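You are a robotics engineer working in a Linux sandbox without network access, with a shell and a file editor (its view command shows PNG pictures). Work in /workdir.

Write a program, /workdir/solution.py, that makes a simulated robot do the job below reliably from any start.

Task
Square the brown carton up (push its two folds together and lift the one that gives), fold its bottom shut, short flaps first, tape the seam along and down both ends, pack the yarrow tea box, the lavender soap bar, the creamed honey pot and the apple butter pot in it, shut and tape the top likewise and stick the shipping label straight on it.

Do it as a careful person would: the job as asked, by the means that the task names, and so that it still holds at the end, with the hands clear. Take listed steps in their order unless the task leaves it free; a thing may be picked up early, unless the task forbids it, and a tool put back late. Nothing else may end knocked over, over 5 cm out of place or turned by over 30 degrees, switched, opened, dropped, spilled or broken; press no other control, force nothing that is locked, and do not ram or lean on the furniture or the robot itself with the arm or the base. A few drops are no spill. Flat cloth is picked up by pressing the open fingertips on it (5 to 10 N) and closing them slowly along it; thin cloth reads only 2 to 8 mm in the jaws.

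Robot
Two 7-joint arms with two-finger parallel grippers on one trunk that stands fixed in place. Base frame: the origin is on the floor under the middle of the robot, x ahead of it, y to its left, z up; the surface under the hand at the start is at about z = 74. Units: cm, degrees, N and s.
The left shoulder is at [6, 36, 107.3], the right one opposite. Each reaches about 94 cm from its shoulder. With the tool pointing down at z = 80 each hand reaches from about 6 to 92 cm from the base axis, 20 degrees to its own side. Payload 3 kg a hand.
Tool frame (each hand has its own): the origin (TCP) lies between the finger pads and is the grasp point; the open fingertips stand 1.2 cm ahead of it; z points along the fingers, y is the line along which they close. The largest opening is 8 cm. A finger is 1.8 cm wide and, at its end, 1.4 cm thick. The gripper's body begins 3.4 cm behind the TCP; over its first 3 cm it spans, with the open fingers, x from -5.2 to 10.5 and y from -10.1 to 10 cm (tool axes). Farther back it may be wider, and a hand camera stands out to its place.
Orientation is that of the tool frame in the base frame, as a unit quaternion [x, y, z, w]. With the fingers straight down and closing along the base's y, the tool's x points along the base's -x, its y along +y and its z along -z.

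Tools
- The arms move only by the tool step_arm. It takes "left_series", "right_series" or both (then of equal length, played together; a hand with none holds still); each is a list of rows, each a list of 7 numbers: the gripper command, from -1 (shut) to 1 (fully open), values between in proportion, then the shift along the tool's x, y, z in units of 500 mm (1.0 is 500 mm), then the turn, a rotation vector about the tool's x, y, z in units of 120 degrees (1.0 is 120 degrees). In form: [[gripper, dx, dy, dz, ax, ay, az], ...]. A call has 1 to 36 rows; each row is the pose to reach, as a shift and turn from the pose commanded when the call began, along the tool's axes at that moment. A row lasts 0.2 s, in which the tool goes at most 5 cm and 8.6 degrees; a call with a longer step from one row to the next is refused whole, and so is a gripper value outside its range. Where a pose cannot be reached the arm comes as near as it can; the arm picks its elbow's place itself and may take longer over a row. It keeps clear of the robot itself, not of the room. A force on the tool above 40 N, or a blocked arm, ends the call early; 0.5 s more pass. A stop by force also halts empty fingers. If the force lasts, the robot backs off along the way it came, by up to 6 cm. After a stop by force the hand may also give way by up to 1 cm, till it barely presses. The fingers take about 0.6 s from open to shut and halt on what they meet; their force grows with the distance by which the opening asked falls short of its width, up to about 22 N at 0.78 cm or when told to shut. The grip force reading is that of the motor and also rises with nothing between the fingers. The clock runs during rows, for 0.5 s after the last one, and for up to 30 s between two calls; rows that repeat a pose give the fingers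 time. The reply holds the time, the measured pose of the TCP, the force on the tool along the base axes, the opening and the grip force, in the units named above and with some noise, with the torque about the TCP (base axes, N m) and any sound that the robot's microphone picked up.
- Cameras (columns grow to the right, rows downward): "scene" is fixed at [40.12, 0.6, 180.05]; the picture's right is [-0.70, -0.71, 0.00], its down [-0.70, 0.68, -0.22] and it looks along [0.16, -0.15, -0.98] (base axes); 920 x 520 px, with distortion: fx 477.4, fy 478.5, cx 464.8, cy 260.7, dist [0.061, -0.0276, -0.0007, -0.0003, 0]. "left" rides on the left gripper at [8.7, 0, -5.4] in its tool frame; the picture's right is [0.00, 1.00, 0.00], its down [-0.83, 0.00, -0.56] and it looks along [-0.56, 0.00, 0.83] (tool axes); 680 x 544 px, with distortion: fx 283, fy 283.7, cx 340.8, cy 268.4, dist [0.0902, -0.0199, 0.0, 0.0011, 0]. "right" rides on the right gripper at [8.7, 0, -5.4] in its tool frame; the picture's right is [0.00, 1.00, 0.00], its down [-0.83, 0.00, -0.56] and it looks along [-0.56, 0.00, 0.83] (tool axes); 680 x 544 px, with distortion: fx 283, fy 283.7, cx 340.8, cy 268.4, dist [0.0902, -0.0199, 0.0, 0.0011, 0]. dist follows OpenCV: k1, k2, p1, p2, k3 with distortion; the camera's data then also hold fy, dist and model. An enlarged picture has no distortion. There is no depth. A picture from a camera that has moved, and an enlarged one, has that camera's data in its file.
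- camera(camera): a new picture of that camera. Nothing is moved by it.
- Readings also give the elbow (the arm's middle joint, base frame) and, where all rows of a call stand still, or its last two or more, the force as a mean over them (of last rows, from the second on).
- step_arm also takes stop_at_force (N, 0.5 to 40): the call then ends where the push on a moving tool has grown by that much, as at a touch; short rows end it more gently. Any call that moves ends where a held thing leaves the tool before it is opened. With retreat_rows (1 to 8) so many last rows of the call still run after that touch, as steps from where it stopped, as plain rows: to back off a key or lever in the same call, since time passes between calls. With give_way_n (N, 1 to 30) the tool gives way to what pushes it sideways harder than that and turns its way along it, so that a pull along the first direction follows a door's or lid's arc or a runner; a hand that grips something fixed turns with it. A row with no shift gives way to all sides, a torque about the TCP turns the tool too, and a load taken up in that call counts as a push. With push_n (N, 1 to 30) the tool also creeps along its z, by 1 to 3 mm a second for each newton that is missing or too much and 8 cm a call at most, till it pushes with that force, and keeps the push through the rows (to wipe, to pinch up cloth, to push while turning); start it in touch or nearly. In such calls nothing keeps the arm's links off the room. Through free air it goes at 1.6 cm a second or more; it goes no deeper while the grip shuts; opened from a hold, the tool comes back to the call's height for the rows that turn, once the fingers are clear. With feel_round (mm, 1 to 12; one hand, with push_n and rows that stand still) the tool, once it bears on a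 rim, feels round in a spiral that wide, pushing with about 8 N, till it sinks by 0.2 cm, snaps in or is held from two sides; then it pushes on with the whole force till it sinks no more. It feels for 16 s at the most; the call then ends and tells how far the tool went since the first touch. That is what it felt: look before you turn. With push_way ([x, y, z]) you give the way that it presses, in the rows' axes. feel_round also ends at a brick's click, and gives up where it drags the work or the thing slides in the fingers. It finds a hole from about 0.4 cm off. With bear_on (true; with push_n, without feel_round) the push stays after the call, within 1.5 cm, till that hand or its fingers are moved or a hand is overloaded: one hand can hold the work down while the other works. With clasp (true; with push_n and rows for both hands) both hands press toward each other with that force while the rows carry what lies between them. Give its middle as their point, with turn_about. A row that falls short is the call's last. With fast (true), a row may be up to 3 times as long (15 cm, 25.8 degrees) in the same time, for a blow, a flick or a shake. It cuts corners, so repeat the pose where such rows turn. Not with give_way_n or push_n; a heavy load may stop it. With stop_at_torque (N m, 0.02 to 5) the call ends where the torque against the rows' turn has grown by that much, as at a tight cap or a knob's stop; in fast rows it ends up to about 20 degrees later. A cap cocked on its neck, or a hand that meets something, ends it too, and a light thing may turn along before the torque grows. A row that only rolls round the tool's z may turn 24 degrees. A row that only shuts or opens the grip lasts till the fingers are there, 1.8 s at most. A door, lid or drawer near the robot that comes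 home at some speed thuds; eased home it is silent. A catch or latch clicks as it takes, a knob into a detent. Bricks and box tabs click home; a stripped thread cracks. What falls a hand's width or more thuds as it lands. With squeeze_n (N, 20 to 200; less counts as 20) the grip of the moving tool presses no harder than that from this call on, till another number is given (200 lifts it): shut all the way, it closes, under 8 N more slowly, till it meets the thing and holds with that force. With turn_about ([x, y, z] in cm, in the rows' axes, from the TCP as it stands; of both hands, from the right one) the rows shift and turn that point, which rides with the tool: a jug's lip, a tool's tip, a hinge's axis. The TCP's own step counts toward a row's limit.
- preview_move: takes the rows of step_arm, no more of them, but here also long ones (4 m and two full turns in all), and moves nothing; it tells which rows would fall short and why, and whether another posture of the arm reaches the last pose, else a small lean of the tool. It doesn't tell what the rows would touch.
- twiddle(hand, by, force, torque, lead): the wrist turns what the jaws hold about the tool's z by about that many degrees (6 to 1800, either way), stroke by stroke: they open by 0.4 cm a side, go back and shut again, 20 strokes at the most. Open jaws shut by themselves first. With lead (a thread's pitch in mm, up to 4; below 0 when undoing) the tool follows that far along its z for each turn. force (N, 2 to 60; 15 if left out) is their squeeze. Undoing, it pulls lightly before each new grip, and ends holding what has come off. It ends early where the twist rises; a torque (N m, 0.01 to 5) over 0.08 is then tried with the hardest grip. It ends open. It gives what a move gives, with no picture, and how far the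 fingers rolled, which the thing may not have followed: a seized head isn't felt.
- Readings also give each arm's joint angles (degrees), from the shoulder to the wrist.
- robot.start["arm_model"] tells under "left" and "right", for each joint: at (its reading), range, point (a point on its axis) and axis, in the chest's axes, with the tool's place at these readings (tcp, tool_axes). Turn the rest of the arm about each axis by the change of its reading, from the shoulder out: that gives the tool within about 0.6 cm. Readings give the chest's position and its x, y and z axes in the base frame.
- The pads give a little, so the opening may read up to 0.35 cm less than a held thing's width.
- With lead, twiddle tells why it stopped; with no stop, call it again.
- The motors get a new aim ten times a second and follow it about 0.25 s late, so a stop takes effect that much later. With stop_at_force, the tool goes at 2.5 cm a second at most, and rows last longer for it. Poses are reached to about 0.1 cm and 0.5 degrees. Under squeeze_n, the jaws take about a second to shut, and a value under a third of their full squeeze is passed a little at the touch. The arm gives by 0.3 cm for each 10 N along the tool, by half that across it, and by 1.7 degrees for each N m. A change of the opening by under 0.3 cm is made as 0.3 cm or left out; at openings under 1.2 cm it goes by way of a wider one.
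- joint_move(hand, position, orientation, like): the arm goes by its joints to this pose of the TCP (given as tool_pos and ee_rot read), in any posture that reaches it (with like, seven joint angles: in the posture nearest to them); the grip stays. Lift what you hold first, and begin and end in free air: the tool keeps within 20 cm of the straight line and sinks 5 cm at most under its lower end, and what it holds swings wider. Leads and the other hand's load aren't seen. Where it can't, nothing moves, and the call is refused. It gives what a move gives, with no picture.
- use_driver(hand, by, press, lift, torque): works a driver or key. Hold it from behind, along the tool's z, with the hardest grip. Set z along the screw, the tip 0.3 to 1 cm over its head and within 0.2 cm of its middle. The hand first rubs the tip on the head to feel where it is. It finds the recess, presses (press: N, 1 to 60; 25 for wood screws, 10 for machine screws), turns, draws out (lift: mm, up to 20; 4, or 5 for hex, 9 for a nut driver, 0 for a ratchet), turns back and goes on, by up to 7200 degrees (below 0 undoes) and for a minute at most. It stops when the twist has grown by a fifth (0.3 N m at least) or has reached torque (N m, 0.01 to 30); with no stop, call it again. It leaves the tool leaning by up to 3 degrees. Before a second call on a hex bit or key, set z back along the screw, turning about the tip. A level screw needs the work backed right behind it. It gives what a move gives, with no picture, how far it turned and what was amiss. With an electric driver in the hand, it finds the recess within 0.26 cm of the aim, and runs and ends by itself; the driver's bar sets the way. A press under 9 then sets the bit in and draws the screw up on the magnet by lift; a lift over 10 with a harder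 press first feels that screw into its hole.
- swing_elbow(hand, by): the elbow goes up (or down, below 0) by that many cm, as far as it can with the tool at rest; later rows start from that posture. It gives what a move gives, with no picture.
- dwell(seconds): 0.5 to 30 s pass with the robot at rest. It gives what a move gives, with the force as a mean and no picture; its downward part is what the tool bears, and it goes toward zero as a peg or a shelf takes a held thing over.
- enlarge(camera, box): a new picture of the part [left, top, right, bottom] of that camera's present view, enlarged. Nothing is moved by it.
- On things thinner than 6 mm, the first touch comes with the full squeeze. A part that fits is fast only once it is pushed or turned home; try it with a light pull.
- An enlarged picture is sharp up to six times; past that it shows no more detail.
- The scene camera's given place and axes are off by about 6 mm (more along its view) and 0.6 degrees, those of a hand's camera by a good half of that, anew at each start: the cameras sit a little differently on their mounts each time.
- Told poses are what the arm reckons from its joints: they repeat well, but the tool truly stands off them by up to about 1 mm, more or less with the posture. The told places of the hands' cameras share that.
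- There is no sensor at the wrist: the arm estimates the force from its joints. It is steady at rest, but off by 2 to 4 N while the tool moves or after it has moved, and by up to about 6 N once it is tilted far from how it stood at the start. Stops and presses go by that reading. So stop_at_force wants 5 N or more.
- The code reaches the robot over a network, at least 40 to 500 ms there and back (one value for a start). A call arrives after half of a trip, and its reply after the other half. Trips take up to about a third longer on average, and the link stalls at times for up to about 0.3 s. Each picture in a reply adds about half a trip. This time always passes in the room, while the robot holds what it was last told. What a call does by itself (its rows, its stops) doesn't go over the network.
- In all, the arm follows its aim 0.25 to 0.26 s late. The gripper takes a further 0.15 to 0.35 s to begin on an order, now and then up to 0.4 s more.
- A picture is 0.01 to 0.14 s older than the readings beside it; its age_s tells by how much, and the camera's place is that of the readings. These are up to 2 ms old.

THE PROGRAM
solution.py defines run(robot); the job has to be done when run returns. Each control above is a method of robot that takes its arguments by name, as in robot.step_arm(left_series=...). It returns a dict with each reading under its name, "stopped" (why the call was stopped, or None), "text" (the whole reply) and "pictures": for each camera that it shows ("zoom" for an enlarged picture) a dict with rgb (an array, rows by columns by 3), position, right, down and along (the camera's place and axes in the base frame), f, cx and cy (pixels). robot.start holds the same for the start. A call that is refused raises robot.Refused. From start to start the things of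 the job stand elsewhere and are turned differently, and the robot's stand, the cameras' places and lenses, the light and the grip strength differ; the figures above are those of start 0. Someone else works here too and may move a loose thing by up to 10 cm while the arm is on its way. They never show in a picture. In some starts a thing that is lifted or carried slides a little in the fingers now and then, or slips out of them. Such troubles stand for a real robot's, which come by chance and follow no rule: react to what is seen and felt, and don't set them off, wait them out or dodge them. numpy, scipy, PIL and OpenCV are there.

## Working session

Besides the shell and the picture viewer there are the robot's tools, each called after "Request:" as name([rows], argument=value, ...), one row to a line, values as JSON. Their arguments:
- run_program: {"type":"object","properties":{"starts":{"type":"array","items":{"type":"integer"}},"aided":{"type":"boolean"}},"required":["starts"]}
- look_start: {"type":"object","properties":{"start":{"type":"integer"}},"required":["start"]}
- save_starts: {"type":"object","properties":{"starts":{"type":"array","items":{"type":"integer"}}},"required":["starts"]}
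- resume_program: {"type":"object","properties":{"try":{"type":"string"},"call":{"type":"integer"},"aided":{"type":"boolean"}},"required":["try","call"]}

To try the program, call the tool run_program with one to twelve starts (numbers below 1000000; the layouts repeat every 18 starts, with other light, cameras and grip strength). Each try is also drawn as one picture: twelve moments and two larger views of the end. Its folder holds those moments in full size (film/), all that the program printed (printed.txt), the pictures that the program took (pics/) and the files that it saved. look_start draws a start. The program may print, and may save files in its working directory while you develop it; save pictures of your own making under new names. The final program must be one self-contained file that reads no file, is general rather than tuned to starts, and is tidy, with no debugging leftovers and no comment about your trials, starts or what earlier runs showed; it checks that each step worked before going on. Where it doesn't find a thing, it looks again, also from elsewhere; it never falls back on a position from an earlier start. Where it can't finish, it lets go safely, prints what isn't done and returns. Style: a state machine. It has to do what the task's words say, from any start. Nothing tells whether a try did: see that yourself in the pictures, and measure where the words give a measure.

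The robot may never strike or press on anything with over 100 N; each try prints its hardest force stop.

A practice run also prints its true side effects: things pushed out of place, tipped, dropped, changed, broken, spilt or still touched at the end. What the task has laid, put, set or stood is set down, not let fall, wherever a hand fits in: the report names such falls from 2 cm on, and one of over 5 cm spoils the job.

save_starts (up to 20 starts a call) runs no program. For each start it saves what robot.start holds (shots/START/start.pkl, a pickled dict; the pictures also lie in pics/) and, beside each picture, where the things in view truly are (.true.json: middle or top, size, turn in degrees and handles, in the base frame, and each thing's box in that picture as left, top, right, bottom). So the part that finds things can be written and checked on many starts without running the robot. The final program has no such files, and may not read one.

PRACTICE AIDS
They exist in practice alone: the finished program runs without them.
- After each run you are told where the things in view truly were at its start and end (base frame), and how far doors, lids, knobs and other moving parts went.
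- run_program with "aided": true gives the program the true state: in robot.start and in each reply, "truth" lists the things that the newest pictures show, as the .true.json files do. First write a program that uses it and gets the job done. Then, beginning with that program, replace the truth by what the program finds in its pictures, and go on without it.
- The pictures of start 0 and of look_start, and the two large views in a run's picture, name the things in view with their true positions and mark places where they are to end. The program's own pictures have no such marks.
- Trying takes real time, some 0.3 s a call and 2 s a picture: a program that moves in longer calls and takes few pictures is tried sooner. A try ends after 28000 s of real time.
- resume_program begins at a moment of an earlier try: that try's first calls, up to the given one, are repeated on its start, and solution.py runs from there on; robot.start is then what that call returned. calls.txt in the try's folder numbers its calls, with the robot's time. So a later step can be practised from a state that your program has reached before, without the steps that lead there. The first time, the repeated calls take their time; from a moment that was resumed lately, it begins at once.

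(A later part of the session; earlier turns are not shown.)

```bash
cd /workdir; cat src/5_moves.py
```

```text
# ------------------------------------------------------------------------------------ paths of the hands

FINGER_EDGE = np.array([-0.9, 0, 1.2])
HOVER = 14.0

# Where the flaps spring back to after each move.
LONG_SPREAD = dict(right=-70, left=-70)
SHORT_SHUT = dict(far=89, near=89)
LONG_AJAR = dict(right=45, left=45)
ALL_SHUT = dict(right=90, far=90, left=90, near=90)


class Move(NamedTuple):
    """What both hands do, with this opening, to bring the carton from a start to a goal."""
    start: Carton
    goal: Carton
    opening: float
    legs: list
    touching: tuple = (CARTON,)

    def carton_balls(self):
        way = self.start.way_to(self.goal, 4, 12) if self.start.stance == self.goal.stance else []
        return np.vstack([where.balls() for where in way + [self.goal]])


def leaning(camera_side, lean):
    """The tool points down and leans away from its camera's side by this angle."""
    return frame(-Z * cos(lean) + camera_side * sin(lean), x=camera_side)


def drag_flat(carton, goal, lean, nearer):
    """Both hands press on the flat carton, so much nearer to their arms than is usual, and slide it to the goal."""
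    def pads(hand, where, height):
        spot = where.at(7.5 - (15 + nearer / 2) * SIDE[hand], -nearer, TABLE + 2 * CARD + height)
        return Pose.placing(TIP, spot, leaning(-SIDE[hand] * where.ahead, lean))

    legs = [both(lambda hand: [pads(hand, carton, HOVER + 2), pads(hand, carton, 2)]),
            both(lambda hand: [pads(hand, carton, -0.35)], 0.5),
            both(lambda hand: [pads(hand, where, -0.35) for where in carton.way_to(goal)], 1.5),
            both(lambda hand: [pads(hand, goal, 1.5)], 0.7),
            both(lambda hand: [pads(hand, goal, HOVER + 2)])]
    return Move(carton, goal, 5.2, legs)


def fold_stop(carton, shift=0.0, lean=8.0):
    """The left fingers stand against the fold that stays on the table."""
    height = np.interp(lean, [8, 29], [0.45, 1.1])
    return Pose.placing(FINGER_EDGE, carton.at(shift - LENGTH / 2 - 0.4, 0, TABLE + height), leaning(-carton.ahead, -lean))


def push_folds(carton, harder=0.0):
    """The hands push the two folds together, and the right one lifts its fold until the carton gapes."""
    def fold(inward, height):
        return Pose.placing(FINGER_EDGE, carton.at(LENGTH / 2 + WIDTH + 0.4 - inward, 0, TABLE + 0.4 + height),
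                            leaning(carton.ahead, 6))

    def arc(angle, slack=0.0):
        return fold(1 + WIDTH * (1 - cos(angle)) - 0.35 * sin(angle) - slack, WIDTH * (sin(angle) - 0.035))

    stop, wide = fold_stop(carton), fold_stop(carton, -0.5)
    squeeze = [fold(inward + harder, height) for inward, height in ((1.5, 0), (1.9, 0.7), (2.3, 1.4), (2.7, 2.1), (3.0, 2.8))]
    rise = [arc(angle) for angle in steps(25, 60, 5)]
    sink = [arc(angle, 0.3) for angle in steps(55, 20, 5)] + [arc(20, 2)]
    legs = [Leg({LEFT: [wide.raised(HOVER + 6), wide.raised(2.5)], RIGHT: [fold(-0.5, HOVER + 6), fold(-0.5, 2.5)]}),
            Leg({LEFT: [wide, stop], RIGHT: [fold(-0.5, 0), fold(0, 0)]}, 0.8),
            Leg({LEFT: [stop] * len(squeeze), RIGHT: squeeze}, 0.25),
            Leg({LEFT: [stop] * len(rise), RIGHT: rise}, 0.8),
            Leg({LEFT: [stop] * len(sink), RIGHT: sink}, 1.5),
            Leg({LEFT: [wide.raised(2), wide.raised(HOVER + 6)], RIGHT: [arc(20, 2).raised(2), arc(20, 2).raised(HOVER)]})]
    return Move(carton, replace(carton, corner=15), 5.2, legs)


def square_up(carton, along, hold=10):
    """The right fingers cradle the lifted fold and lead it over, past square, so that the carton springs back to square.
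    The left hand pushes the carton so far along meanwhile, and holds it until its own friction does."""
    R = frame(-Z - 0.3 * carton.ahead, y=-carton.ahead)
    gape = min(carton.corner, 80)

    def shift(angle):
        return np.interp(angle, [gape + 4, max(60, gape + 8)], [0, along])

    def cradle(angle, outward, height):
        fold = carton.at(shift(angle) + LENGTH / 2 + WIDTH * cos(angle) + 0.3 + outward, 0,
                         TABLE + 2 * CARD + WIDTH * sin(angle) + height)
        return Pose.placing(np.array([0, -3.0, -0.6]), fold, R)

    def stop(angle):
        return fold_stop(carton, shift(angle), np.interp(angle, [56, 82], [8, 29]))

    wide, rise = stop(gape).moved(-0.5 * carton.ahead), steps(gape, 88, 4)
    aside = stop(88).moved(4 * Z - 4 * carton.ahead)
    clear = fold_stop(carton, -4).raised(HOVER + 6)
    over, free = steps(88, 134, 4), cradle(134, -0.3, -0.8)
    legs = [Leg({LEFT: [wide.raised(HOVER + 6), wide.raised(2.5)], RIGHT: [cradle(gape, 1.2, HOVER + 2), cradle(gape, 1.2, 3)]}),
            Leg({LEFT: [wide, stop(gape)], RIGHT: [cradle(gape, 1.2, 0.2), cradle(gape, -0.5, 0.2)]}, 0.6),
            Leg({LEFT: [stop(angle) for angle in rise], RIGHT: [cradle(angle, -0.35, 0.15) for angle in rise]}, 1.0, swing=3),
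            Leg({LEFT: [stop(88)], RIGHT: [cradle(88, -0.3, -0.9)]}, 0.3),
            Leg({LEFT: [aside, aside.raised(6), clear], RIGHT: [cradle(88, -0.3, -0.9)] * 3}, 2.5),
            Leg({LEFT: [clear] * len(over), RIGHT: [cradle(angle, -0.3, -0.8) for angle in over]}, 1.0, wait=hold),
            Leg({LEFT: [clear], RIGHT: [free.moved(10 * Z + 4 * carton.ahead)]}, 0.6),
            Leg({LEFT: [clear], RIGHT: [free.moved(22 * Z + 6 * carton.ahead)]})]
    return Move(carton, carton.put(carton.at(along, 0, 0), corner=92), 6, legs)


def roll(start, take, goal, put, half, angle, pitches):
    """The hands clasp two walls at the height `take`, lift the carton, roll it away from the robot about the line
    between them, and set it down at the height `put`. Start and goal are the middle of that line, and head across it."""
    def clasp(hand, where, height, rolled, slack):
        pitch, inward = np.interp(rolled, [0, angle], pitches), -SIDE[hand] * where.aside
        up, edge = turn(where.aside, rolled) @ Z, 0.9 * np.clip(pitch / 3, -1, 1)
        wall = where.at(0, SIDE[hand] * (half + CARD + slack), height)
        return Pose.placing(np.array([-edge, 0, 1.2]), wall + edge * up, frame(inward * cos(pitch) - up * sin(pitch), x=-up))

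    def watch(hand):
        above = clasp(hand, start, take + HOVER, 0, 4)
        return Pose(above.p + 4 * Z, leaning(SIDE[hand] * start.aside, -45))

    high = TABLE + 20
    return [both(lambda hand: [watch(hand), clasp(hand, start, take + HOVER, 0, 4), clasp(hand, start, take, 0, 2.5)]),
            both(lambda hand: [clasp(hand, start, take, 0, -0.7)], 0.5),
            both(lambda hand: [clasp(hand, start, high, 0, -0.7)], 1.0),
            both(lambda hand: [clasp(hand, where, high, 0, -0.7) for where in start.way_to(goal)], 1.0, 0, 3),
            both(lambda hand: [clasp(hand, goal, high, rolled, -0.7) for rolled in steps(0, angle, 6)], 1.0, 0, 4),
            both(lambda hand: [clasp(hand, goal, put + 1.5, angle, -0.7)], 1.5),
            both(lambda hand: [clasp(hand, goal, put, angle, -0.7)], 0.4),
            both(lambda hand: [clasp(hand, goal, put, angle, 2)], 1.0),
            both(lambda hand: [clasp(hand, goal, put + 18, angle, 5)])]


def stand_up(carton, goal):
    """The lying carton is clasped by its short walls and stood on its top flaps."""
    up_the_wall = 12.0
    start = Thing(*carton.at(up_the_wall * cos(carton.corner), 0, 0)[:2], carton.yaw + 90)
    end = Thing(*goal.at(0, WIDTH / 2 - up_the_wall, 0)[:2], goal.yaw - 90)
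    take, put = TABLE + CARD + up_the_wall * sin(carton.corner), TABLE + FLAP + WALL / 2 + 0.05
    return Move(carton, goal, 6, roll(start, take, end, put, LENGTH / 2, 90, (6, 0)))


def turn_over(carton, site):
    """The carton is clasped by its long walls and stood on its taped bottom."""
    under_rim, goal = 7.4, replace(site, stance=UPRIGHT)
    return Move(carton, goal, OPEN, roll(carton, carton.rim - under_rim, goal, TABLE + CARD + under_rim + 0.05, WIDTH / 2, 180, (13, -13)))


def on_flap(hinge, out, angle, reach, lean, face=1, slack=0.0):
    """The fingertips on the outer (1) or inner (-1) face of a flap, this far from its hinge."""
    way, normal = Z * cos(angle) - out * sin(angle), out * cos(angle) + Z * sin(angle)
    tip = hinge + reach * way + face * normal * (CARD / 2 + slack + 0.9 * abs(cos(angle + lean)))
    return Pose.placing(TIP, tip, leaning(out, -lean))


def long_hinge(carton, hand):
    return carton.at(0, SIDE[hand] * (WIDTH + CARD) / 2, carton.rim), SIDE[hand] * carton.aside


def spread_long_flaps(carton, site):
    """The hands bend the long flaps out of the way from inside, and bring the carton to the site by them.
    The carton lags behind their turn, so they turn a little farther."""
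    def inside(hand, where, angle, slack=0.0):
        return on_flap(*long_hinge(where, hand), angle, 6.5, 15, -1, slack)

    def entry(hand):
        return inside(hand, carton, np.clip(carton.left if hand == LEFT else carton.right, -35, 25), 1.5)

    goal = carton.put(site.place, yaw=site.yaw, **LONG_SPREAD)
    beyond = replace(goal, yaw=goal.yaw + np.clip((goal.yaw - carton.yaw) / 5, -7, 7))
    legs = [both(lambda hand: [entry(hand).raised(HOVER), entry(hand).raised(3)]),
            both(lambda hand: [entry(hand)] + [inside(hand, carton, angle) for angle in (-35, -40)], 1.2),
            both(lambda hand: [inside(hand, where, -40) for where in carton.way_to(beyond)], 1.5, 0, 4),
            both(lambda hand: [inside(hand, goal, angle) for angle in steps(-40, -120, 8)], 1.6, 5),
            both(lambda hand: [inside(hand, goal, angle) for angle in steps(-110, -50, 10)], 1.6),
            both(lambda hand: [inside(hand, goal, -50).raised(HOVER)])]
    return Move(carton, goal, OPEN, legs)


def fold_short_flaps(carton, hold=8):
    """The hands fold the short flaps far past shut, so that they spring back to shut."""
    def outside(hand, angle, slack=0.0):
        end = SIDE[hand] * np.sign(carton.yaw)
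        hinge = carton.at(end * (LENGTH + CARD) / 2, 0, carton.rim - CARD)
        return on_flap(hinge, end * carton.ahead, angle, np.interp(angle, [100, 150], [4.6, 3.6]),
                       np.interp(angle, [100, 140], [12, 5]), 1, slack)

    first = min(carton.far, carton.near, 60)
    legs = [both(lambda hand: [outside(hand, first, 1.8).raised(HOVER), outside(hand, first, 1.8).raised(4)]),
            both(lambda hand: [outside(hand, first, 1.8)], 2),
            both(lambda hand: [outside(hand, angle) for angle in steps(first, 155, 8)], 1.6, hold),
            both(lambda hand: [outside(hand, angle) for angle in steps(155, 60, 10)], 1.6),
            both(lambda hand: [outside(hand, 60).raised(HOVER)])]
    return Move(carton, replace(carton, **SHORT_SHUT), OPEN, legs)


def fold_long_flaps(carton, site, hold=18):
    """The hands raise the long flaps by their edges, bring the carton to the site by them and hold them shut.
    While the flaps lean out the fingers stay upright, or they would wedge the light carton off the table."""
    def outside(hand, where, angle, slack=0.0):
        hinge, out = long_hinge(where, hand)
        lean, reach = np.interp(angle, [-15, 5, 30, 80], [0, 22, 22, 30]), np.interp(angle, [-30, 0], [7.0, 6.5])
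        if angle > -lean:
            return on_flap(hinge, out, angle, reach, lean, 1, slack)
        R = leaning(out, -lean)
        edge = hinge + FLAP * (Z * cos(angle) - out * sin(angle))
        return Pose.placing(TIP, edge + R @ [1.08 + slack, 0, FLAP - reach], R)

    first = float(np.clip(min(carton.left, carton.right) - 5, -75, -10))
    goal = carton.put(site.place, yaw=site.yaw, **LONG_AJAR)
    legs = [both(lambda hand: [outside(hand, carton, first, 1.5).raised(height) for height in (HOVER + 2, 4)]),
            both(lambda hand: [outside(hand, carton, first, 1.5)], 2),
            both(lambda hand: [outside(hand, carton, angle) for angle in steps(first, 0, 7)], 1.2),
            both(lambda hand: [outside(hand, where, 0) for where in carton.way_to(goal)], 1.5, 0, 4),
            both(lambda hand: [outside(hand, goal, angle) for angle in steps(0, 92, 7.5)], 1.0, hold),
            both(lambda hand: [outside(hand, goal, angle) for angle in steps(80, 30, 10)], 1.6),
            both(lambda hand: [outside(hand, goal, 30).raised(HOVER)])]
    return Move(carton, goal, OPEN, legs)


def on_lid(carton, ahead, aside, height, R):
    return Pose.placing(TIP, carton.at(ahead, aside, carton.lid + height), R)


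# The gun is taken with the tool pitched; its weight then turns it until its handle rests on the hand's camera.
GUN_GRASP, GUN_PITCH, GUN_REST, GUN_JAWS = (-3.7, -1.7), 15.0, 19.0, 4.4
ROLLER = np.array([-17.8 * cos(GUN_REST), -3.05, 17.8 * sin(GUN_REST)])
GUN_BALLS = np.array([(-7.4 * cos(GUN_REST), 2.45, 7.4 * sin(GUN_REST), 6.0), (*ROLLER, 2.0)])


def fetch_gun(gun, home, height=30):
    """Gives the legs to reach for the gun, to lift it, to lay it in its home and to leave it."""
    take, put = (Pose(where.at(*GUN_GRASP, Gun.AXIS), leaning(-where.ahead, -GUN_PITCH)) for where in (gun, home))
    return ([Leg({RIGHT: [take.raised(HOVER), take.raised(4)]}), Leg({RIGHT: [take]}, 0.5)],
            [Leg({RIGHT: [take.raised(4)]}, 1.0), Leg({RIGHT: [take.raised(height)]}, 2.5)],
            [Leg({RIGHT: [put.raised(height), put.raised(4)]}, 2.5, swing=5), Leg({RIGHT: [put]}, 0.4)],
            [Leg({RIGHT: [put.raised(4)]}, 1.5), Leg({RIGHT: [put.raised(HOVER + 6)]})])


class Taping(NamedTuple):
    hover: list
    to_far_end: list
    to_lid: list
    far_half: list
    to_near_end: list
    on_near_end: list
    down_near_end: list
    cuts: list
    leave: list


def tape_seam(carton, shift=0):
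    """The left fingers straddle the seam and hold both flaps down, while the gun goes up the far end and over the lid.
    Then they move to the left flap to steady the carton, and the gun goes down the near end and tips to cut the tape.
    The gun's path is shifted by what its roller has felt."""
    def gun(ahead, height, lean):
        R = turn(carton.aside, -lean) @ frame(carton.aside * cos(GUN_REST) - Z * sin(GUN_REST), x=Z)
        return Pose.placing(ROLLER, carton.at(ahead, 0, carton.lid + height) + shift, R)

    def straddle(height):
        return on_lid(carton, -9, 0, 0.5 + height, leaning(-carton.ahead, -22))

    def steady(height):
        return on_lid(carton, 6, 6, 0.6 + height, leaning(carton.aside, -28))

    def leg(left, right, step, swing=3):
        count = max(len(left), len(right))
        right = [gun(*stop) for stop in right]
        return Leg({LEFT: left * (count // len(left)), RIGHT: right * (count // len(right))}, step, 0, swing, (GUN_BALLS,))

    above, halfway, past, end = (15, 6, 15), (3.5, 1.15, 13), (-5, 1.15, 25), (-13.25, -4.25)
    holding, steadying = [straddle(-1.2)], [steady(-0.8)]
    far_corner = [(12.7, -2, 12), (12.7, -0.1, 12), (12.9, 0.9, 12), (12.4, 1.35, 15), (11.7, 1.3, 15), (11.5, 1.15, 15)]
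    near_corner = [(-9, 1.15, 40), (-12.2, 1.2, 50), (-14.0, 0.9, 50), (-14.0, -0.6, 50)]
    aside = [straddle(7).moved(17 * carton.aside), steady(6).moved(9 * carton.aside - 6 * carton.ahead)]
    return Taping([leg([straddle(HOVER + 2)], [(15, 10, 15)], 3, 5)],
                  [leg([straddle(7)], [above], 3),
                   leg([straddle(0.5), straddle(-0.3), *holding], [above], 0.5),
                   leg(holding, [(15, 0, 12), (14.7, -5.2, 12)], 2),
                   leg(holding, [(12.8, -5.2, 12)], 0.5)],
                  [leg(holding, far_corner, 0.5)],
                  [leg(holding, [halfway], 0.5), leg([straddle(4)], [halfway], 1), leg(aside, [halfway], 4, 8)],
                  [leg([steady(3).moved(3 * carton.aside)], [past], 0.6),
                   leg([steady(0.5), *steadying], [past], 0.4),
                   leg(steadying, near_corner, 0.5, 2)],
                  [leg(steadying, [(-13.4, -0.8, 50)], 0.3)],
                  [leg(steadying, [(-13.25, -1, 50), (*end, 50)], 0.5)],
                  [leg(steadying, [(*end, lean)], 0.5, 2) for lean in (35, 29, 23)],
                  [leg([*steadying, steady(4)], [(-16, -5, 35)], 0.8),
                   leg([steady(HOVER).moved(6 * carton.aside)], [(-16, 7, 25)], 3)])


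def whole_taping(carton, gun, home):
    reach, lift, lower, _ = fetch_gun(gun, home)
    return Move(carton, replace(carton, sealed=True, **ALL_SHUT), OPEN, sum(tape_seam(carton), reach + lift) + lower, (CARTON, GUN))


def watch_end(carton, hand, end, out, height):
    """The hand's camera looks down on the lid and on one end."""
    return [Leg({hand: [on_lid(carton, out * end, 0, height, leaning(end * carton.ahead, 0))]})]


class Way(NamedTuple):
    """How a good is carried: about the left hand's yaw as it takes it and as it puts it, its lean, and the lift."""
    yaw: float
    goal_yaw: float
    lean: float
    height: float


def carry(good, goal, way):
    """Gives the legs to reach for the good, to lift and bring it, to lower it and to leave it. A wide turn is made nearer
    to the shoulder. A box comes down a little aside, clear of the carton's wall."""
    kind, (yaw, goal_yaw, lean, height) = good.kind, way

    def holding(thing, about):
        yaw = about if kind.round else about + wrap(thing.yaw - about, 180)
        return Pose(thing.place - kind.off_centre * heading(yaw) + (thing.top - kind.depth) * Z, leaning(-heading(yaw), lean))

    take, put = holding(good, yaw), holding(goal, goal_yaw)
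    lifted, aside = take.raised(height), put.moved(-0.4 * kind.off_centre * heading(goal_yaw))
    above = aside.raised(lifted.p[2] - put.p[2])
    bow = abs(goal_yaw - yaw) / 30 * heading(150)
    over = [Pose(lifted.toward(above, share).p + bow * sin(180 * share), leaning(-heading(yaw + share * (goal_yaw - yaw)), lean))
            for share in steps(0, 1, 0.125)[1:-1]]
    return ([Leg({LEFT: [take.raised(9), take.raised(3.5)]}), Leg({LEFT: [take]}, 0.5)],
            [Leg({LEFT: [take.raised(2)]}, 1.0), Leg({LEFT: [lifted, *over, above]}, 3.5)],
            [Leg({LEFT: [aside.raised(6), put.raised(3)]}, 2.5), Leg({LEFT: [put.raised(-0.15)]}, 0.4)],
            [Leg({LEFT: [put.raised(3)]}, 1.5), Leg({LEFT: [put.raised(9), above]})])


def slide(good, goal, hand, yaw, roll):
    """Fingertips press on a good that cannot be taken, and slide it over the table. With a roll, the hand is open
    and presses with its outer finger alone and short of the middle, which reaches farther."""
    R = leaning(-heading(yaw), 0 if roll else 8) @ turn(X, -roll)
    pad = TIP + np.sign(roll) * (OPEN / 2 * Y + 1.9 * (cos(roll) * Y + sin(roll) * Z))

    def pads(where, height):
        return Pose.placing(pad, where.place + (good.top + height) * Z, R)

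    return [Leg({hand: [pads(good, 10), pads(good, 1.5)]}), Leg({hand: [pads(good, -0.3)]}, 0.4),
            Leg({hand: [pads(goal, -0.3)]}, 0.8), Leg({hand: [pads(goal, 1.5)]}, 0.6), Leg({hand: [pads(goal, 10)]})]


def label_hold(way, pitch):
    return frame(way * cos(pitch) - Z * sin(pitch), x=np.cross(Z, way))


def peel_label(label):
    """The left hand pinches the label's free end and peels it up. Gives the legs before and while it holds it."""
    pinch = Pose.placing(TIP, label.at(1.6 - Label.LENGTH / 2, 0, label.z + 0.6), label_hold(label.ahead, 38))
    back = pinch.moved(-4 * label.ahead)
    return ([Leg({LEFT: [back.moved(9 * Z - 4 * label.ahead), back]}), Leg({LEFT: [pinch]}, 1.0)],
            [Leg({LEFT: [pinch.moved(up * Z - off * label.ahead) for off, up in ((1, 1), (2, 3), (3, 6), (5, 10))]}, 0.6),
             Leg({LEFT: [pinch.moved(18 * Z - 8 * label.ahead)]}, 2.5)])


LABEL_ASIDE = 4.4


def lay_label(carton):
    """The label's far end comes down first and the rest is rolled on. Gives the legs before and after letting go."""
    def tip(ahead, height, pitch):
        return on_lid(carton, ahead, LABEL_ASIDE, height, label_hold(carton.ahead, pitch))

    return ([Leg({LEFT: [tip(-1, 16, 40)]}, 2.0), Leg({LEFT: [tip(-0.3, 9, 40)]}, 2.0),
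             Leg({LEFT: [tip(-0.3, 7.6, 40), tip(-1.8, 5.6, 47), tip(-2.9, 3.2, 54), tip(-3.1, 2.7, 55)]}, 0.6, swing=3)],
            [Leg({LEFT: [tip(-5, 2.9, 55), tip(-9, 4, 55)]}, 0.5), Leg({LEFT: [tip(-9, HOVER, 55)]})])


def press_label(label):
    """The shut fingers press the label down. Gives the legs to come, those to near, press and leave each spot, and those to go."""
    def pads(ahead, height):
        return Pose.placing(TIP, label.at(ahead, 0, label.z + height), leaning(-label.ahead, 0))

    spots = (4.3, 1.4, -1.4, -4.3)
    return ([Leg({LEFT: [pads(spots[0], HOVER), pads(spots[0], 2)]})],
            [(Leg({LEFT: [pads(ahead, 2), pads(ahead, 0.8)]}, 1.0), Leg({LEFT: [pads(ahead, -0.8)]}, 0.2),
              Leg({LEFT: [pads(ahead, 2)]}, 1.0)) for ahead in spots],
            [Leg({LEFT: [pads(spots[-1], HOVER)]})])
```

```bash
cd /workdir; sed -n 1,300p src/6_job.py
```

```text
# -------------------------------------------------------------------------------------------- the job

TRIES = 4
SURVEY_POSES = [{LEFT: ((64, 16, 112), 0, 22), RIGHT: ((64, -52, 112), 0, 22)},
                {LEFT: ((64, 2, 110), -85, 10), RIGHT: ((64, -32, 110), 85, 10)},
                {LEFT: ((52, 24, 118), -30, 15), RIGHT: ((52, -40, 118), 30, 15)}]


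def is_for_a_good(trouble):
    """Whether the trouble is only that one of the goods stands in the way."""
    return isinstance(trouble, Blocked) and trouble.name in KINDS


def cheapest(options, plan_for, enough=3):
    """Of the first few options that can be planned, the one with the cheapest plan, and that plan."""
    plans, troubles = [], [Trouble("there is no place for the move")]
    for option in options:
        try:
            plans.append((option, plan_for(option)))
        except Trouble as trouble:
            troubles.append(trouble)
        if len(plans) == enough:
            break
    if not plans:
        raise max(troubles[::-1], key=is_for_a_good)
    return min(plans, key=lambda entry: entry[1].cost)


def squaring_moves(gaping, along, fold):
    squared = square_up(gaping, along)
    return [squared, stand_up(squared.goal, replace(fold, yaw=72))]


def opening_moves(flat, fold):
    gaping = push_folds(flat)
    return [gaping, *squaring_moves(gaping.goal, 6, fold)]


def folding_moves(fold):
    spread = spread_long_flaps(replace(fold, yaw=72), fold)
    upright = replace(spread.goal, stance=UPRIGHT)
    return [spread, fold_short_flaps(spread.goal), spread_long_flaps(replace(fold, stance=UPRIGHT, yaw=20), fold), fold_short_flaps(upright)]


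def taping_moves(fold, tape, gun):
    shut = [fold_long_flaps(replace(fold, stance=stance, **LONG_SPREAD, **SHORT_SHUT), tape) for stance in (INVERTED, UPRIGHT)]
    taped = [whole_taping(move.goal, gun, gun) for move in shut]
    turned = turn_over(taped[0].goal, tape)
    return [*shut, *taped, turned, spread_long_flaps(turned.goal, fold)]


def room_for(moves):
    """The balls near the table that cover the hands and the carton in these moves."""
    balls = np.vstack([part for move in moves for part in (swept(move.legs, move.opening), move.carton_balls())])
    return balls[balls[:, 2] - balls[:, 3] < TABLE + 7]


def grasp_yaws(good):
    """The yaws at which the left hand can take the good."""
    return [yaw for yaw in (range(-210, 91, 30) if good.kind.round else wrap(good.yaw, 180) + np.array([-180, 0, 180])) if -240 < yaw < 110]


def moving_ways(good):
    return [Way(yaw, yaw, lean, 9) for lean, yaw in product((good.kind.lean, 0, 30), grasp_yaws(good))]


def packing_ways(good, carton):
    return [Way(yaw, carton.yaw - 270, good.kind.lean, 23) for yaw in grasp_yaws(good)]


def place_in(carton, name, under=None):
    return Good(*carton.at(0, KINDS[name].aside, 0)[:2], carton.yaw + 90, name, under.top if under else TABLE + CARD)


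def jaws_for(good):
    return good.kind.size[1] + 1.8


class Job:
    """The states are the methods from `survey` on. Each one does a step and looks at the result; `next_state` then
    tells from what was seen which step is due, so a step that did not work is done again."""

    def __init__(self, robot):
        self.robot, self.things = robot, {}
        self.rig = Rig(robot, self.things)
        self.mounts = {hand: np.zeros(6) for hand in HANDS}
        self.flat_site = self.fold_site = self.tape_site = self.gun_home = self.keep_out = None
        self.packed, self.taped, self.label = {}, [], None
        self.in_way, self.needed, self.put_off = None, np.empty((0, 4)), set()
        self.carton_guesses, self.new_tape, self.pressed, self.finished = [], False, False, False
        self.tries, self.attempt = Counter(), 0

    @property
    def carton(self):
        return self.things[CARTON]

    def run(self):
        state = self.survey
        while not self.finished:
            self.attempt = self.tries[self.step(state)]
            self.tries[self.step(state)] += 1
            if self.attempt >= TRIES * (5 if state in (self.make_room, self.recover, self.finish) else 1):
                self.finished, state = state == self.finish, self.finish
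                continue
            try:
                state = state() or self.next_state()
            except Trouble as trouble:
                print(f"{state.__name__}: {trouble}")
                state = self.state_after(trouble, state)
        for part in self.not_done():
            print("Not done:", part)

    def step(self, state):
        return state.__name__, len(self.packed), len(self.taped)

    def may_try(self, state):
        """Whether a step that the job can do without has tries left."""
        return self.tries[self.step(state)] < TRIES - 1

    def next_state(self):
        carton, to_pack = self.carton, self.taped and len(self.packed) < len(KINDS)
        if self.new_tape:
            return self.inspect
        if not self.things[GUN].is_near(self.gun_home, 3, 15, 360) and self.may_try(self.put_gun_back):
            return self.put_gun_back
        if carton.stance == LYING:
            self.in_way = next((name for name in KINDS if name not in self.put_off and not self.is_handy(self.things[name])), None)
            if self.in_way:
                return self.make_room
            if carton.corner < 10:
                return self.open_up if carton.is_near(self.flat_site, 2.5, 5) else self.lay_out
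            return self.square if carton.corner < 82 else self.stand
        if carton.stance in self.taped:
            return self.turn if carton.stance == INVERTED else self.finish if self.pressed else self.press if self.label else self.stick
        if carton.sealed:
            return self.tape
        if min(carton.left, carton.right) > 25 and not to_pack:
            return self.tape if min(carton.left, carton.right) > 37 and carton.lines_up_with(self.tape_site) else self.fold_long
        if min(carton.far, carton.near) > 82 and not to_pack:
            return self.fold_long
        if max(carton.left, carton.right) > -45:
            return self.spread
        return self.pack if to_pack else self.fold_short

    def state_after(self, trouble, state):
        if state in (self.survey, self.inspect, self.finish):
            return state
        if is_for_a_good(trouble):
            self.in_way, self.needed = trouble.name, trouble.balls
            return self.make_room
        if state == self.make_room and not isinstance(trouble, (Moved, Lost)):
            if isinstance(trouble, Blocked) and trouble.name == CARTON and self.carton.corner < 10 and self.may_try(self.move_aside):
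                return self.move_aside
            self.put_off.add(self.in_way)
        return self.next_state() if isinstance(trouble, Moved) else self.recover

    def not_done(self):
        stands = CARTON in self.things and self.carton.stance != LYING
        straight = self.pressed and abs(wrap(self.label.yaw - self.carton.yaw, 180)) < 5
        parts = {"squaring the carton up": stands, "shutting and taping its bottom": INVERTED in self.taped,
                 **{f"packing the {name}": name in self.packed for name in KINDS},
                 "shutting and taping its top": UPRIGHT in self.taped, "sticking the label on straight": straight}
        return [part for part, done in parts.items() if not done]

    # ---- looking

    def views(self):
        balls = np.vstack([part for hand in HANDS for part in self.rig.balls(hand)])
        return [View(self.robot.camera(camera=hand)["pictures"][hand], hand, self.mounts[hand], balls) for hand in HANDS]

    def views_all_round(self):
        views = []
        for poses in SURVEY_POSES[:2 + (self.attempt > 0)]:
            self.rig.bring({hand: self.rig.natural(hand, Pose(np.array(place, float), leaning(-heading(yaw), lean)))
                            for hand, (place, yaw, lean) in poses.items()})
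            views += self.views()
        return views

    def look(self, *names, angles=()):
        """Finds the named things anew, and any loose thing that has left its place in sight."""
        views = self.views()
        for name in [*names, *(name for name in (GUN, *KINDS) if name in self.things and name not in names)]:
            thing, others = self.things[name], shapes_of(self.things, [name])
            if name in names or (is_in_sight(thing, views, others) and not is_there(thing, views, others, 0.5)):
                seen = locate(thing, views, others, angles=angles * (name == CARTON))
                if seen and (name in names or not seen.is_near(thing, 1.5, 10)):
                    self.things[name] = seen
                elif name in names:
                    raise Lost(f"the {name} is not in sight")
        return views

    def find_carton(self, views):
        """Finds the carton in any of the shapes that its last move may have left it in."""
        others = shapes_of(self.things, [CARTON])
        fits = [locate(guess, views, others, angles=guess.ANGLES) for guess in self.carton_guesses or [self.carton]]
        if not any(fits):
            raise Lost("the carton is not in sight")
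        self.things[CARTON] = max(filter(None, fits), key=lambda fit: merits(fit, views, others).mean())
        self.carton_guesses = []

    def approach(self, plan, openings, *names):
        """Brings the hands to the start of a move, and looks from there whether the plan still holds."""
        before = dict(self.things)
        self.rig.grip(openings)
        self.rig.begin(plan)
        self.look(*names)
        for name, thing in self.things.items():
            if not thing.is_near(before[name], 2, 8):
                raise Moved(f"the {name} has moved")

    # ---- planning

    def check_way(self, name, balls):
        """Makes sure that the thing comes up against no other where these balls are."""
        now = self.things[name].balls()
        for other, thing in sorted(self.things.items(), key=lambda entry: entry[0] in KINDS):
            if other not in (name, BENCH) and room(balls, thing.blocks()) < min(0.8, room(now, thing.blocks()) - 0.2):
                raise Blocked(other, balls)

    def plan_move(self, move):
        self.check_way(CARTON, move.carton_balls())
        return self.rig.plan(move.legs, move.opening, move.touching, move.start)

    def cost_of(self, moves):
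        """What it costs the arms to make the moves and to clear the goods away for them."""
        balls, goods = room_for(moves), {name: self.things.pop(name) for name in KINDS}
        try:
            return (sum(self.plan_move(move).cost for move in moves)
                    + 8 * sum(room(balls, good.blocks()) < 0.5 for good in goods.values()))
        except Trouble:
            return np.inf
        finally:
            self.things.update(goods)

    def choose_sites(self):
        """Picks where on the bench the carton is opened, where its short flaps are folded and where it is taped."""
        def ranked(sites, moves_at, start=None):
            costs = [self.cost_of(moves_at(site)) + 0.15 * np.linalg.norm(site.place - (start or site).place) for site in sites]
            return [sites[i] for i in np.argsort(costs) if costs[i] < np.inf]

        edge, gun = self.things[BENCH].x, self.gun_home
        xs = np.clip(60, edge + 10, max(edge + 12, 48)) + np.array([0, 4, 8])
        flats = [Carton(x + 1, y, -90) for x, y in product(xs, range(-34, -9, 3))]
        folds = [Carton(x, y, yaw, INVERTED, 90) for x, y, yaw in product(xs, range(-29, -8, 4), (60, 52))]
        for fold in ranked(folds, folding_moves)[:8]:
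            tapes = [fold.put(fold.place + aside * heading((fold.yaw + 20) / 2 + 90), yaw=20) for aside in (0, -4, 4, -8)]
            for tape in ranked([site for site in tapes if site.x >= xs[0]], lambda site: taping_moves(fold, site, gun), fold)[:1]:
                for flat in ranked(flats, lambda site: opening_moves(site, fold), self.carton):
                    self.flat_site, self.fold_site, self.tape_site = flat, fold, tape
                    self.keep_out = room_for(opening_moves(flat, fold) + folding_moves(fold) + taping_moves(fold, tape, gun))
                    return
        raise Trouble("the bench has no room for the carton")

    def plan_take(self, good):
        """A plan to take the good if it stood there."""
        return cheapest(moving_ways(good), lambda way: self.rig.plan(carry(good, good, way)[0], jaws_for(good), [good.name]), 1)[1]

    def is_handy(self, good):
        """Whether a good that stands there is out of the way, and can be brought to the carton when it is to be packed."""
        is_ready = self.carton.stance == UPRIGHT and self.carton.left < -45
        carton = self.carton if is_ready else replace(self.fold_site, stance=UPRIGHT, **LONG_SPREAD)

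        def plan_for(way):
            reach, lift, _, _ = carry(good, place_in(carton, good.name), way)
            return self.rig.plan(reach + lift, jaws_for(good), KINDS, carton)

        try:
            return room(self.keep_out, good.blocks()) > 0.5 and bool(cheapest(packing_ways(good, carton), plan_for, 1))
        except Trouble:
            return False

    # ---- moves that several states share

    def work(self, moves):
        """Makes the first two-handed move on the carton that can be made, and looks at what came of it."""
        index, plan = cheapest(range(len(moves())), lambda index: self.plan_move(moves()[index]), 1)
        self.approach(plan, dict.fromkeys(HANDS, moves()[index].opening), CARTON)
        move = moves()[index]
        start, goal = self.carton_guesses = [move.start, move.goal]
        self.rig.perform(*move.legs)
        self.rig.trail, self.things[CARTON], self.put_off = [], goal, set()
        self.look(CARTON, angles=[name for name in goal.ANGLES if abs(getattr(goal, name) - getattr(start, name)) > 3])
        self.carton_guesses = []

    def drag_to(self, site):
        self.work(lambda: [drag_flat(self.carton, site, lean, nearer) for nearer, lean in product((0, 4), (5, -3, -10))])

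    def take(self, hand, reach, width, **options):
        """Goes down round a thing, feeling for a touch, and grips it."""
        self.rig.perform(*reach[:-1])
        if self.rig.feel(reach[-1], 14):
            raise Trouble("the fingers came down on something")
        self.rig.grip({hand: SHUT}, **options)
        if abs(self.rig.width(hand) - width) > 0.6:
            raise Trouble("the fingers missed their hold")
        self.rig.held[hand] = self.rig.width(hand)

    def set_down(self, hand, lower, opening, leave):
        """Lowers a thing until it bears on what is under it, and only then lets go."""
        self.rig.perform(*lower[:-1])
```

```bash
cd /workdir; sed -n 301,600p src/6_job.py
```

```text
        self.rig.feel(lower[-1], 10)
        if self.rig.aim[hand].p[2] > lower[-1].poses[hand][-1].p[2] + 1.2:
            raise Trouble("the thing does not go down into its place")
        self.rig.grip({hand: opening})
        self.rig.trail = []
        self.rig.perform(*leave)

    @contextmanager
    def holding_gun(self, height):
        """Takes the gun and lifts it so high; afterwards lays it in its home and finds it there."""
        reach, lift, lower, leave = fetch_gun(self.things[GUN], self.gun_home, height)
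        self.take(RIGHT, reach, 2.2, squeeze_n=20)
        gun = self.things.pop(GUN)
        try:
            self.rig.perform(*lift)
            self.rig.grip({RIGHT: SHUT}, squeeze_n=200)
            self.rig.load[RIGHT] = (GUN_BALLS,)
            yield
            self.set_down(RIGHT, lower, GUN_JAWS, leave)
            gun = self.gun_home
        finally:
            self.things[GUN] = gun
        self.look(GUN)

    def plan_carry(self, name, goal, way):
        good = self.things[name]
        reach, lift, lower, leave = carry(good, goal, way)
        self.rig.check(reach + lift, jaws_for(good), [name])
        return self.rig.plan(reach + lift + lower + leave, jaws_for(good), [name] + [CARTON] * (goal.foot > TABLE))

    def carry_good(self, name, goal_for, way):
        """Takes the good, sees how it sits in the fingers, sets it down at its goal and finds it there."""
        good, planned = self.things[name], goal_for()
        reach, lift, lower, _ = carry(good, planned, way)
        self.take(LEFT, reach, good.kind.size[1], squeeze_n=20)
        self.rig.perform(*lift)
        shift = self.rig.aim[LEFT].p - lower[-1].poses[LEFT][-1].p
        self.things[name] = nominal = HeldGood(*(planned.place + shift)[:2], planned.yaw, name, planned.foot + shift[2] - 0.15)
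        try:
            views = self.look(*[CARTON] * (planned.foot > TABLE))
        finally:
            self.things[name] = good
        held, goal = locate(nominal, views, [], (3, 3), 10) or nominal, goal_for()
        aim = goal.put(goal.place + nominal.place - held.place, yaw=goal.yaw + nominal.yaw - held.yaw,
                       foot=goal.foot + nominal.foot - held.foot)
        _, _, lower, leave = carry(good, aim, way)
        self.set_down(LEFT, lower, jaws_for(good), leave)
        self.things[name] = goal
        self.look(name)

    def free_places(self, good):
        """Places on the bench where the good is clear of the work and of the other things, the best first."""
        bench, places, needed = self.things[BENCH], [], np.vstack([self.keep_out, self.needed])
        others = [block for name, thing in self.things.items() if name not in (good.name, BENCH) for block in thing.blocks()]
        for x, y in product(np.arange(bench.x + 5, 80, 2), np.arange(-10, bench.y - 5, 2)):
            place = good.put((x, y))
            near, out = room(place.balls(), others), room(needed, place.blocks())
            if near > 1.2 and out > 1.2 and not place.is_near(good, 3, 90):
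                places.append((0.08 * np.linalg.norm(place.place - good.place) - min(near, 5) - 0.5 * min(out, 4), place))
        return (place for _, place in sorted(places, key=lambda entry: entry[0]) if self.is_handy(place))

    def slide_free(self, name):
        """Slides a good that the left hand cannot take to where it can, or else toward that hand."""
        good, bench = self.things[name], self.things[BENCH]
        shoulder = {hand: self.rig.arms[hand].points[0] * [1, 1, 0] for hand in HANDS}

        def plan_slide(goal, hand, roll, yaw):
            return self.rig.plan(slide(good, goal, hand, yaw, roll), OPEN if roll else SHUT, [name])

        def plan_for(option):
            goal, is_last = option
            self.check_way(name, np.vstack([where.balls() for where in good.way_to(goal)]))
            if is_last:
                self.plan_take(goal.put(goal.place + 1.5 * unit(good.place - goal.place)))
            return plan_slide(goal, hand, roll, yaw)

        def distance(where):
            return np.linalg.norm(where.place - shoulder[LEFT])

        holds = [(hand, 0, yaw - 90 * SIDE[hand]) for hand, yaw in product(HANDS, range(-120, 181, 30))]
        try:
            (hand, roll, yaw), _ = cheapest(holds, lambda hold: plan_slide(good, *hold), len(holds))
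        except Trouble:
            if good.kind.round:
                raise
            holds = [(hand, 14 * side, yaw_of(good.place - shoulder[hand]) - 90 * side) for hand, side in product(HANDS, (1, -1))]
            (hand, roll, yaw), _ = cheapest(holds, lambda hold: plan_slide(good, *hold))
        goals = [good.put(good.place + far * heading(180 + side * off))
                 for far, off, side in product(range(4, 29, 3), range(5, 100, 10), (-1, 1))]
        goals = [goal for goal in goals if goal.x > bench.x + 6 and goal.y < bench.y - 6]
        nearer = sorted((goal for goal in goals if distance(goal) < distance(good) - 3), key=distance)
        (goal, _), plan = cheapest([*product(goals, [True]), *product(nearer, [False])], plan_for, 1)
        self.approach(plan, {hand: OPEN if roll else SHUT}, name)
        self.rig.perform(*slide(self.things[name], goal, hand, yaw, roll))
        self.rig.trail, self.things[name] = [], goal
        self.rig.grip({hand: OPEN})
        self.look(name)

    def can_take(self, name):
        """Whether the hand gets at the good, or would once another good is out of its way."""
        try:
            return bool(self.plan_take(self.things[name]))
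        except Trouble as trouble:
            if is_for_a_good(trouble):
                raise
            return False

    # ---- states

    def survey(self):
        self.things.update(survey(self.views_all_round(), self.mounts))
        for name in (BENCH, CARTON, GUN, FEEDER, *KINDS):
            if name not in self.things:
                raise Lost(f"the {name} is not in sight")
        self.gun_home = self.things[GUN]
        self.choose_sites()

    def lay_out(self):
        self.drag_to(self.flat_site)

    def move_aside(self):
        """The flat carton gives way to the hand that has to get at a good."""
        self.drag_to(self.carton.put(self.carton.place - 8 * Y, yaw=-90))

    def make_room(self):
        name, good = self.in_way, self.things[self.in_way]
        if not self.can_take(name):
            return self.slide_free(name)
        options = ((goal, way) for goal in self.free_places(good) for way in moving_ways(good))
        (goal, way), plan = cheapest(options, lambda option: self.plan_carry(name, *option), 6)
        self.approach(plan, {LEFT: jaws_for(good)}, name)
        self.carry_good(name, lambda: goal, way)
        return None

    def open_up(self):
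        self.work(lambda: [push_folds(self.carton, 0.15 * self.attempt)])

    def square(self):
        ways = [9, 6, 3] if self.carton.corner < 45 else [0]
        ways.sort(key=lambda along: np.floor(self.cost_of(squaring_moves(self.carton, along, self.fold_site)) / 4))
        self.work(lambda: [square_up(self.carton, along, 10 + 6 * self.attempt) for along in ways])

    def stand(self):
        self.work(lambda: [stand_up(self.carton, replace(self.fold_site, yaw=yaw)) for yaw in (72, 80, 90)])

    def spread(self):
        self.work(lambda: [spread_long_flaps(self.carton, self.fold_site)])

    def fold_short(self):
        self.work(lambda: [fold_short_flaps(self.carton, 8 + 7 * self.attempt)])

    def fold_long(self):
        self.work(lambda: [fold_long_flaps(self.carton, self.tape_site, 18 + 4 * self.attempt)])

    def tape(self):
        plan = self.plan_move(whole_taping(self.carton, self.things[GUN], self.gun_home))
        self.approach(plan, {LEFT: OPEN, RIGHT: GUN_JAWS}, GUN, CARTON)
        with self.holding_gun(30):
            self.run_tape()

    def put_gun_back(self):
        plan = self.rig.plan(sum(fetch_gun(self.things[GUN], self.gun_home, 7), []), GUN_JAWS, [GUN])
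        self.approach(plan, {RIGHT: GUN_JAWS}, GUN)
        with self.holding_gun(7):
            pass

    def run_tape(self):
        """That the roller bears is told by the wrist's give or the sound of the tape on a wall, and by the force on the lid."""
        rig = self.rig
        rig.perform(*tape_seam(self.carton).hover)
        self.look(CARTON)
        carton = self.carton
        self.carton_guesses = [replace(carton, sealed=False, **LONG_AJAR), replace(carton, sealed=True, **ALL_SHUT)]
        self.new_tape = True
        rig.perform(*tape_seam(carton).to_far_end)
        shift = rig.creep(RIGHT, -0.2 * carton.ahead, lambda: rig.give(RIGHT, ROLLER) @ carton.ahead > 0.45)
        rig.perform(*tape_seam(carton, shift).to_lid)
        free = rig.force(RIGHT)[2]
        shift += rig.creep(RIGHT, -0.1 * Z, lambda: rig.force(RIGHT)[2] - free > 8)
        rig.perform(*tape_seam(carton, shift).far_half)
        rig.grip({LEFT: 4})
        rig.perform(*tape_seam(carton, shift).to_near_end)
        loose = min(rig.give(RIGHT, ROLLER) @ carton.ahead, 0)
        for stretch in ("on_near_end", "down_near_end"):
            rig.sounds = ""
            rig.perform(*getattr(tape_seam(carton, shift), stretch))
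            shift += rig.creep(RIGHT, 0.15 * carton.ahead,
                               lambda: "rip" in rig.sounds or rig.give(RIGHT, ROLLER) @ carton.ahead < max(loose - 0.4, -0.55))
        taping, rig.sounds = tape_seam(carton, shift), ""
        for cut in taping.cuts:
            if "snap" not in rig.sounds:
                rig.perform(cut)
        rig.perform(*taping.leave)

    def inspect(self):
        """Looks at the tape from both ends of the carton."""
        self.rig.come_free()
        views = []
        for end in (1, -1):
            watches = [watch_end(self.carton, hand, end, *spot) for spot, hand in product(((17, 15), (12, 10)), HANDS)]
            self.rig.begin(cheapest(watches, lambda legs: self.rig.plan(legs, OPEN, []), 2)[1])
            views += self.views()
        self.find_carton(views)
        self.new_tape = False
        if self.carton.sealed and tape_shows(self.carton, views):
            self.taped.append(self.carton.stance)

    def turn(self):
        self.work(lambda: [turn_over(self.carton, replace(self.tape_site, yaw=yaw)) for yaw in (20, 12)])

    def pack(self):
        def place():
            return place_in(self.carton, name, self.packed.get(KINDS[name].rests_on))

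        name = list(KINDS)[len(self.packed)]
        good = self.things[name]
        try:
            way, plan = cheapest(packing_ways(good, self.carton), lambda way: self.plan_carry(name, place(), way), 12)
        except Trouble as trouble:
            raise trouble if is_for_a_good(trouble) else Blocked(name, np.empty((0, 4)))
        self.approach(plan, {LEFT: jaws_for(good)}, name)
        self.carry_good(name, place, way)
        self.packed[name] = self.things.pop(name)

    def stick(self):
        (reach, peel), (lay, leave) = peel_label(self.things[FEEDER]), lay_label(self.carton)
        self.approach(self.rig.plan(reach + peel + lay + leave, 2.7, [FEEDER, CARTON]), {LEFT: 2.7}, FEEDER)
        reach, peel = peel_label(self.things[FEEDER])
        self.rig.perform(*reach)
        self.rig.grip({LEFT: SHUT}, squeeze_n=200)
        self.rig.perform(*peel)
        feeder = self.things[FEEDER]
        if is_there(Label(feeder.x, feeder.y, feeder.yaw), self.views(), [], 0.5):
            raise Trouble("the label is still on its feeder")
        self.rig.perform(*lay_label(self.carton)[0][:1])
        self.look(CARTON)
        lay, leave = lay_label(self.carton)
        self.rig.perform(*lay[1:])
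        self.rig.grip({LEFT: 1.0})
        self.rig.trail, self.label = [], Label(*self.carton.at(0, LABEL_ASIDE, 0)[:2], self.carton.yaw, self.carton.lid + 0.05)
        self.rig.perform(*leave)

    def press(self):
        def find_label():
            seen = locate(self.label, self.look(CARTON), [], (6, 6))
            if not seen:
                raise Lost("the label is not on the carton")
            return seen

        self.rig.grip({LEFT: OPEN})
        come, dabs, go = press_label(self.label)
        self.rig.begin(self.rig.plan([*come, *sum(dabs, ()), *go], SHUT, [CARTON]))
        self.label = find_label()
        come, dabs, go = press_label(self.label)
        self.rig.grip({LEFT: SHUT})
        self.rig.perform(*come)
        for near, down, up in dabs:
            self.rig.perform(near)
            self.rig.feel(down, 8)
            self.rig.perform(up)
        self.rig.perform(*go)
        self.rig.grip({LEFT: OPEN})
        self.rig.trail = []
        self.label, self.pressed = find_label(), True

    def recover(self):
        """Frees the hands, and looks for the loose things from several sides: near their last places, then all over."""
        self.rig.come_free()
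        views = self.views_all_round()
        self.find_carton(views)
        for name in [name for name in (GUN, *KINDS) if name in self.things]:
            others = shapes_of(self.things, [name])
            seen = locate(self.things[name], views, others) or search_bench(name, self.things[BENCH], views, others)
            if seen:
                self.things[name] = seen
            elif name != GUN:
                raise Lost(f"the {name} is not in sight")

    def finish(self):
        self.rig.come_free()
        self.rig.rest()
        self.finished = True
        return self.finish


def run(robot):
    Job(robot).run()
```

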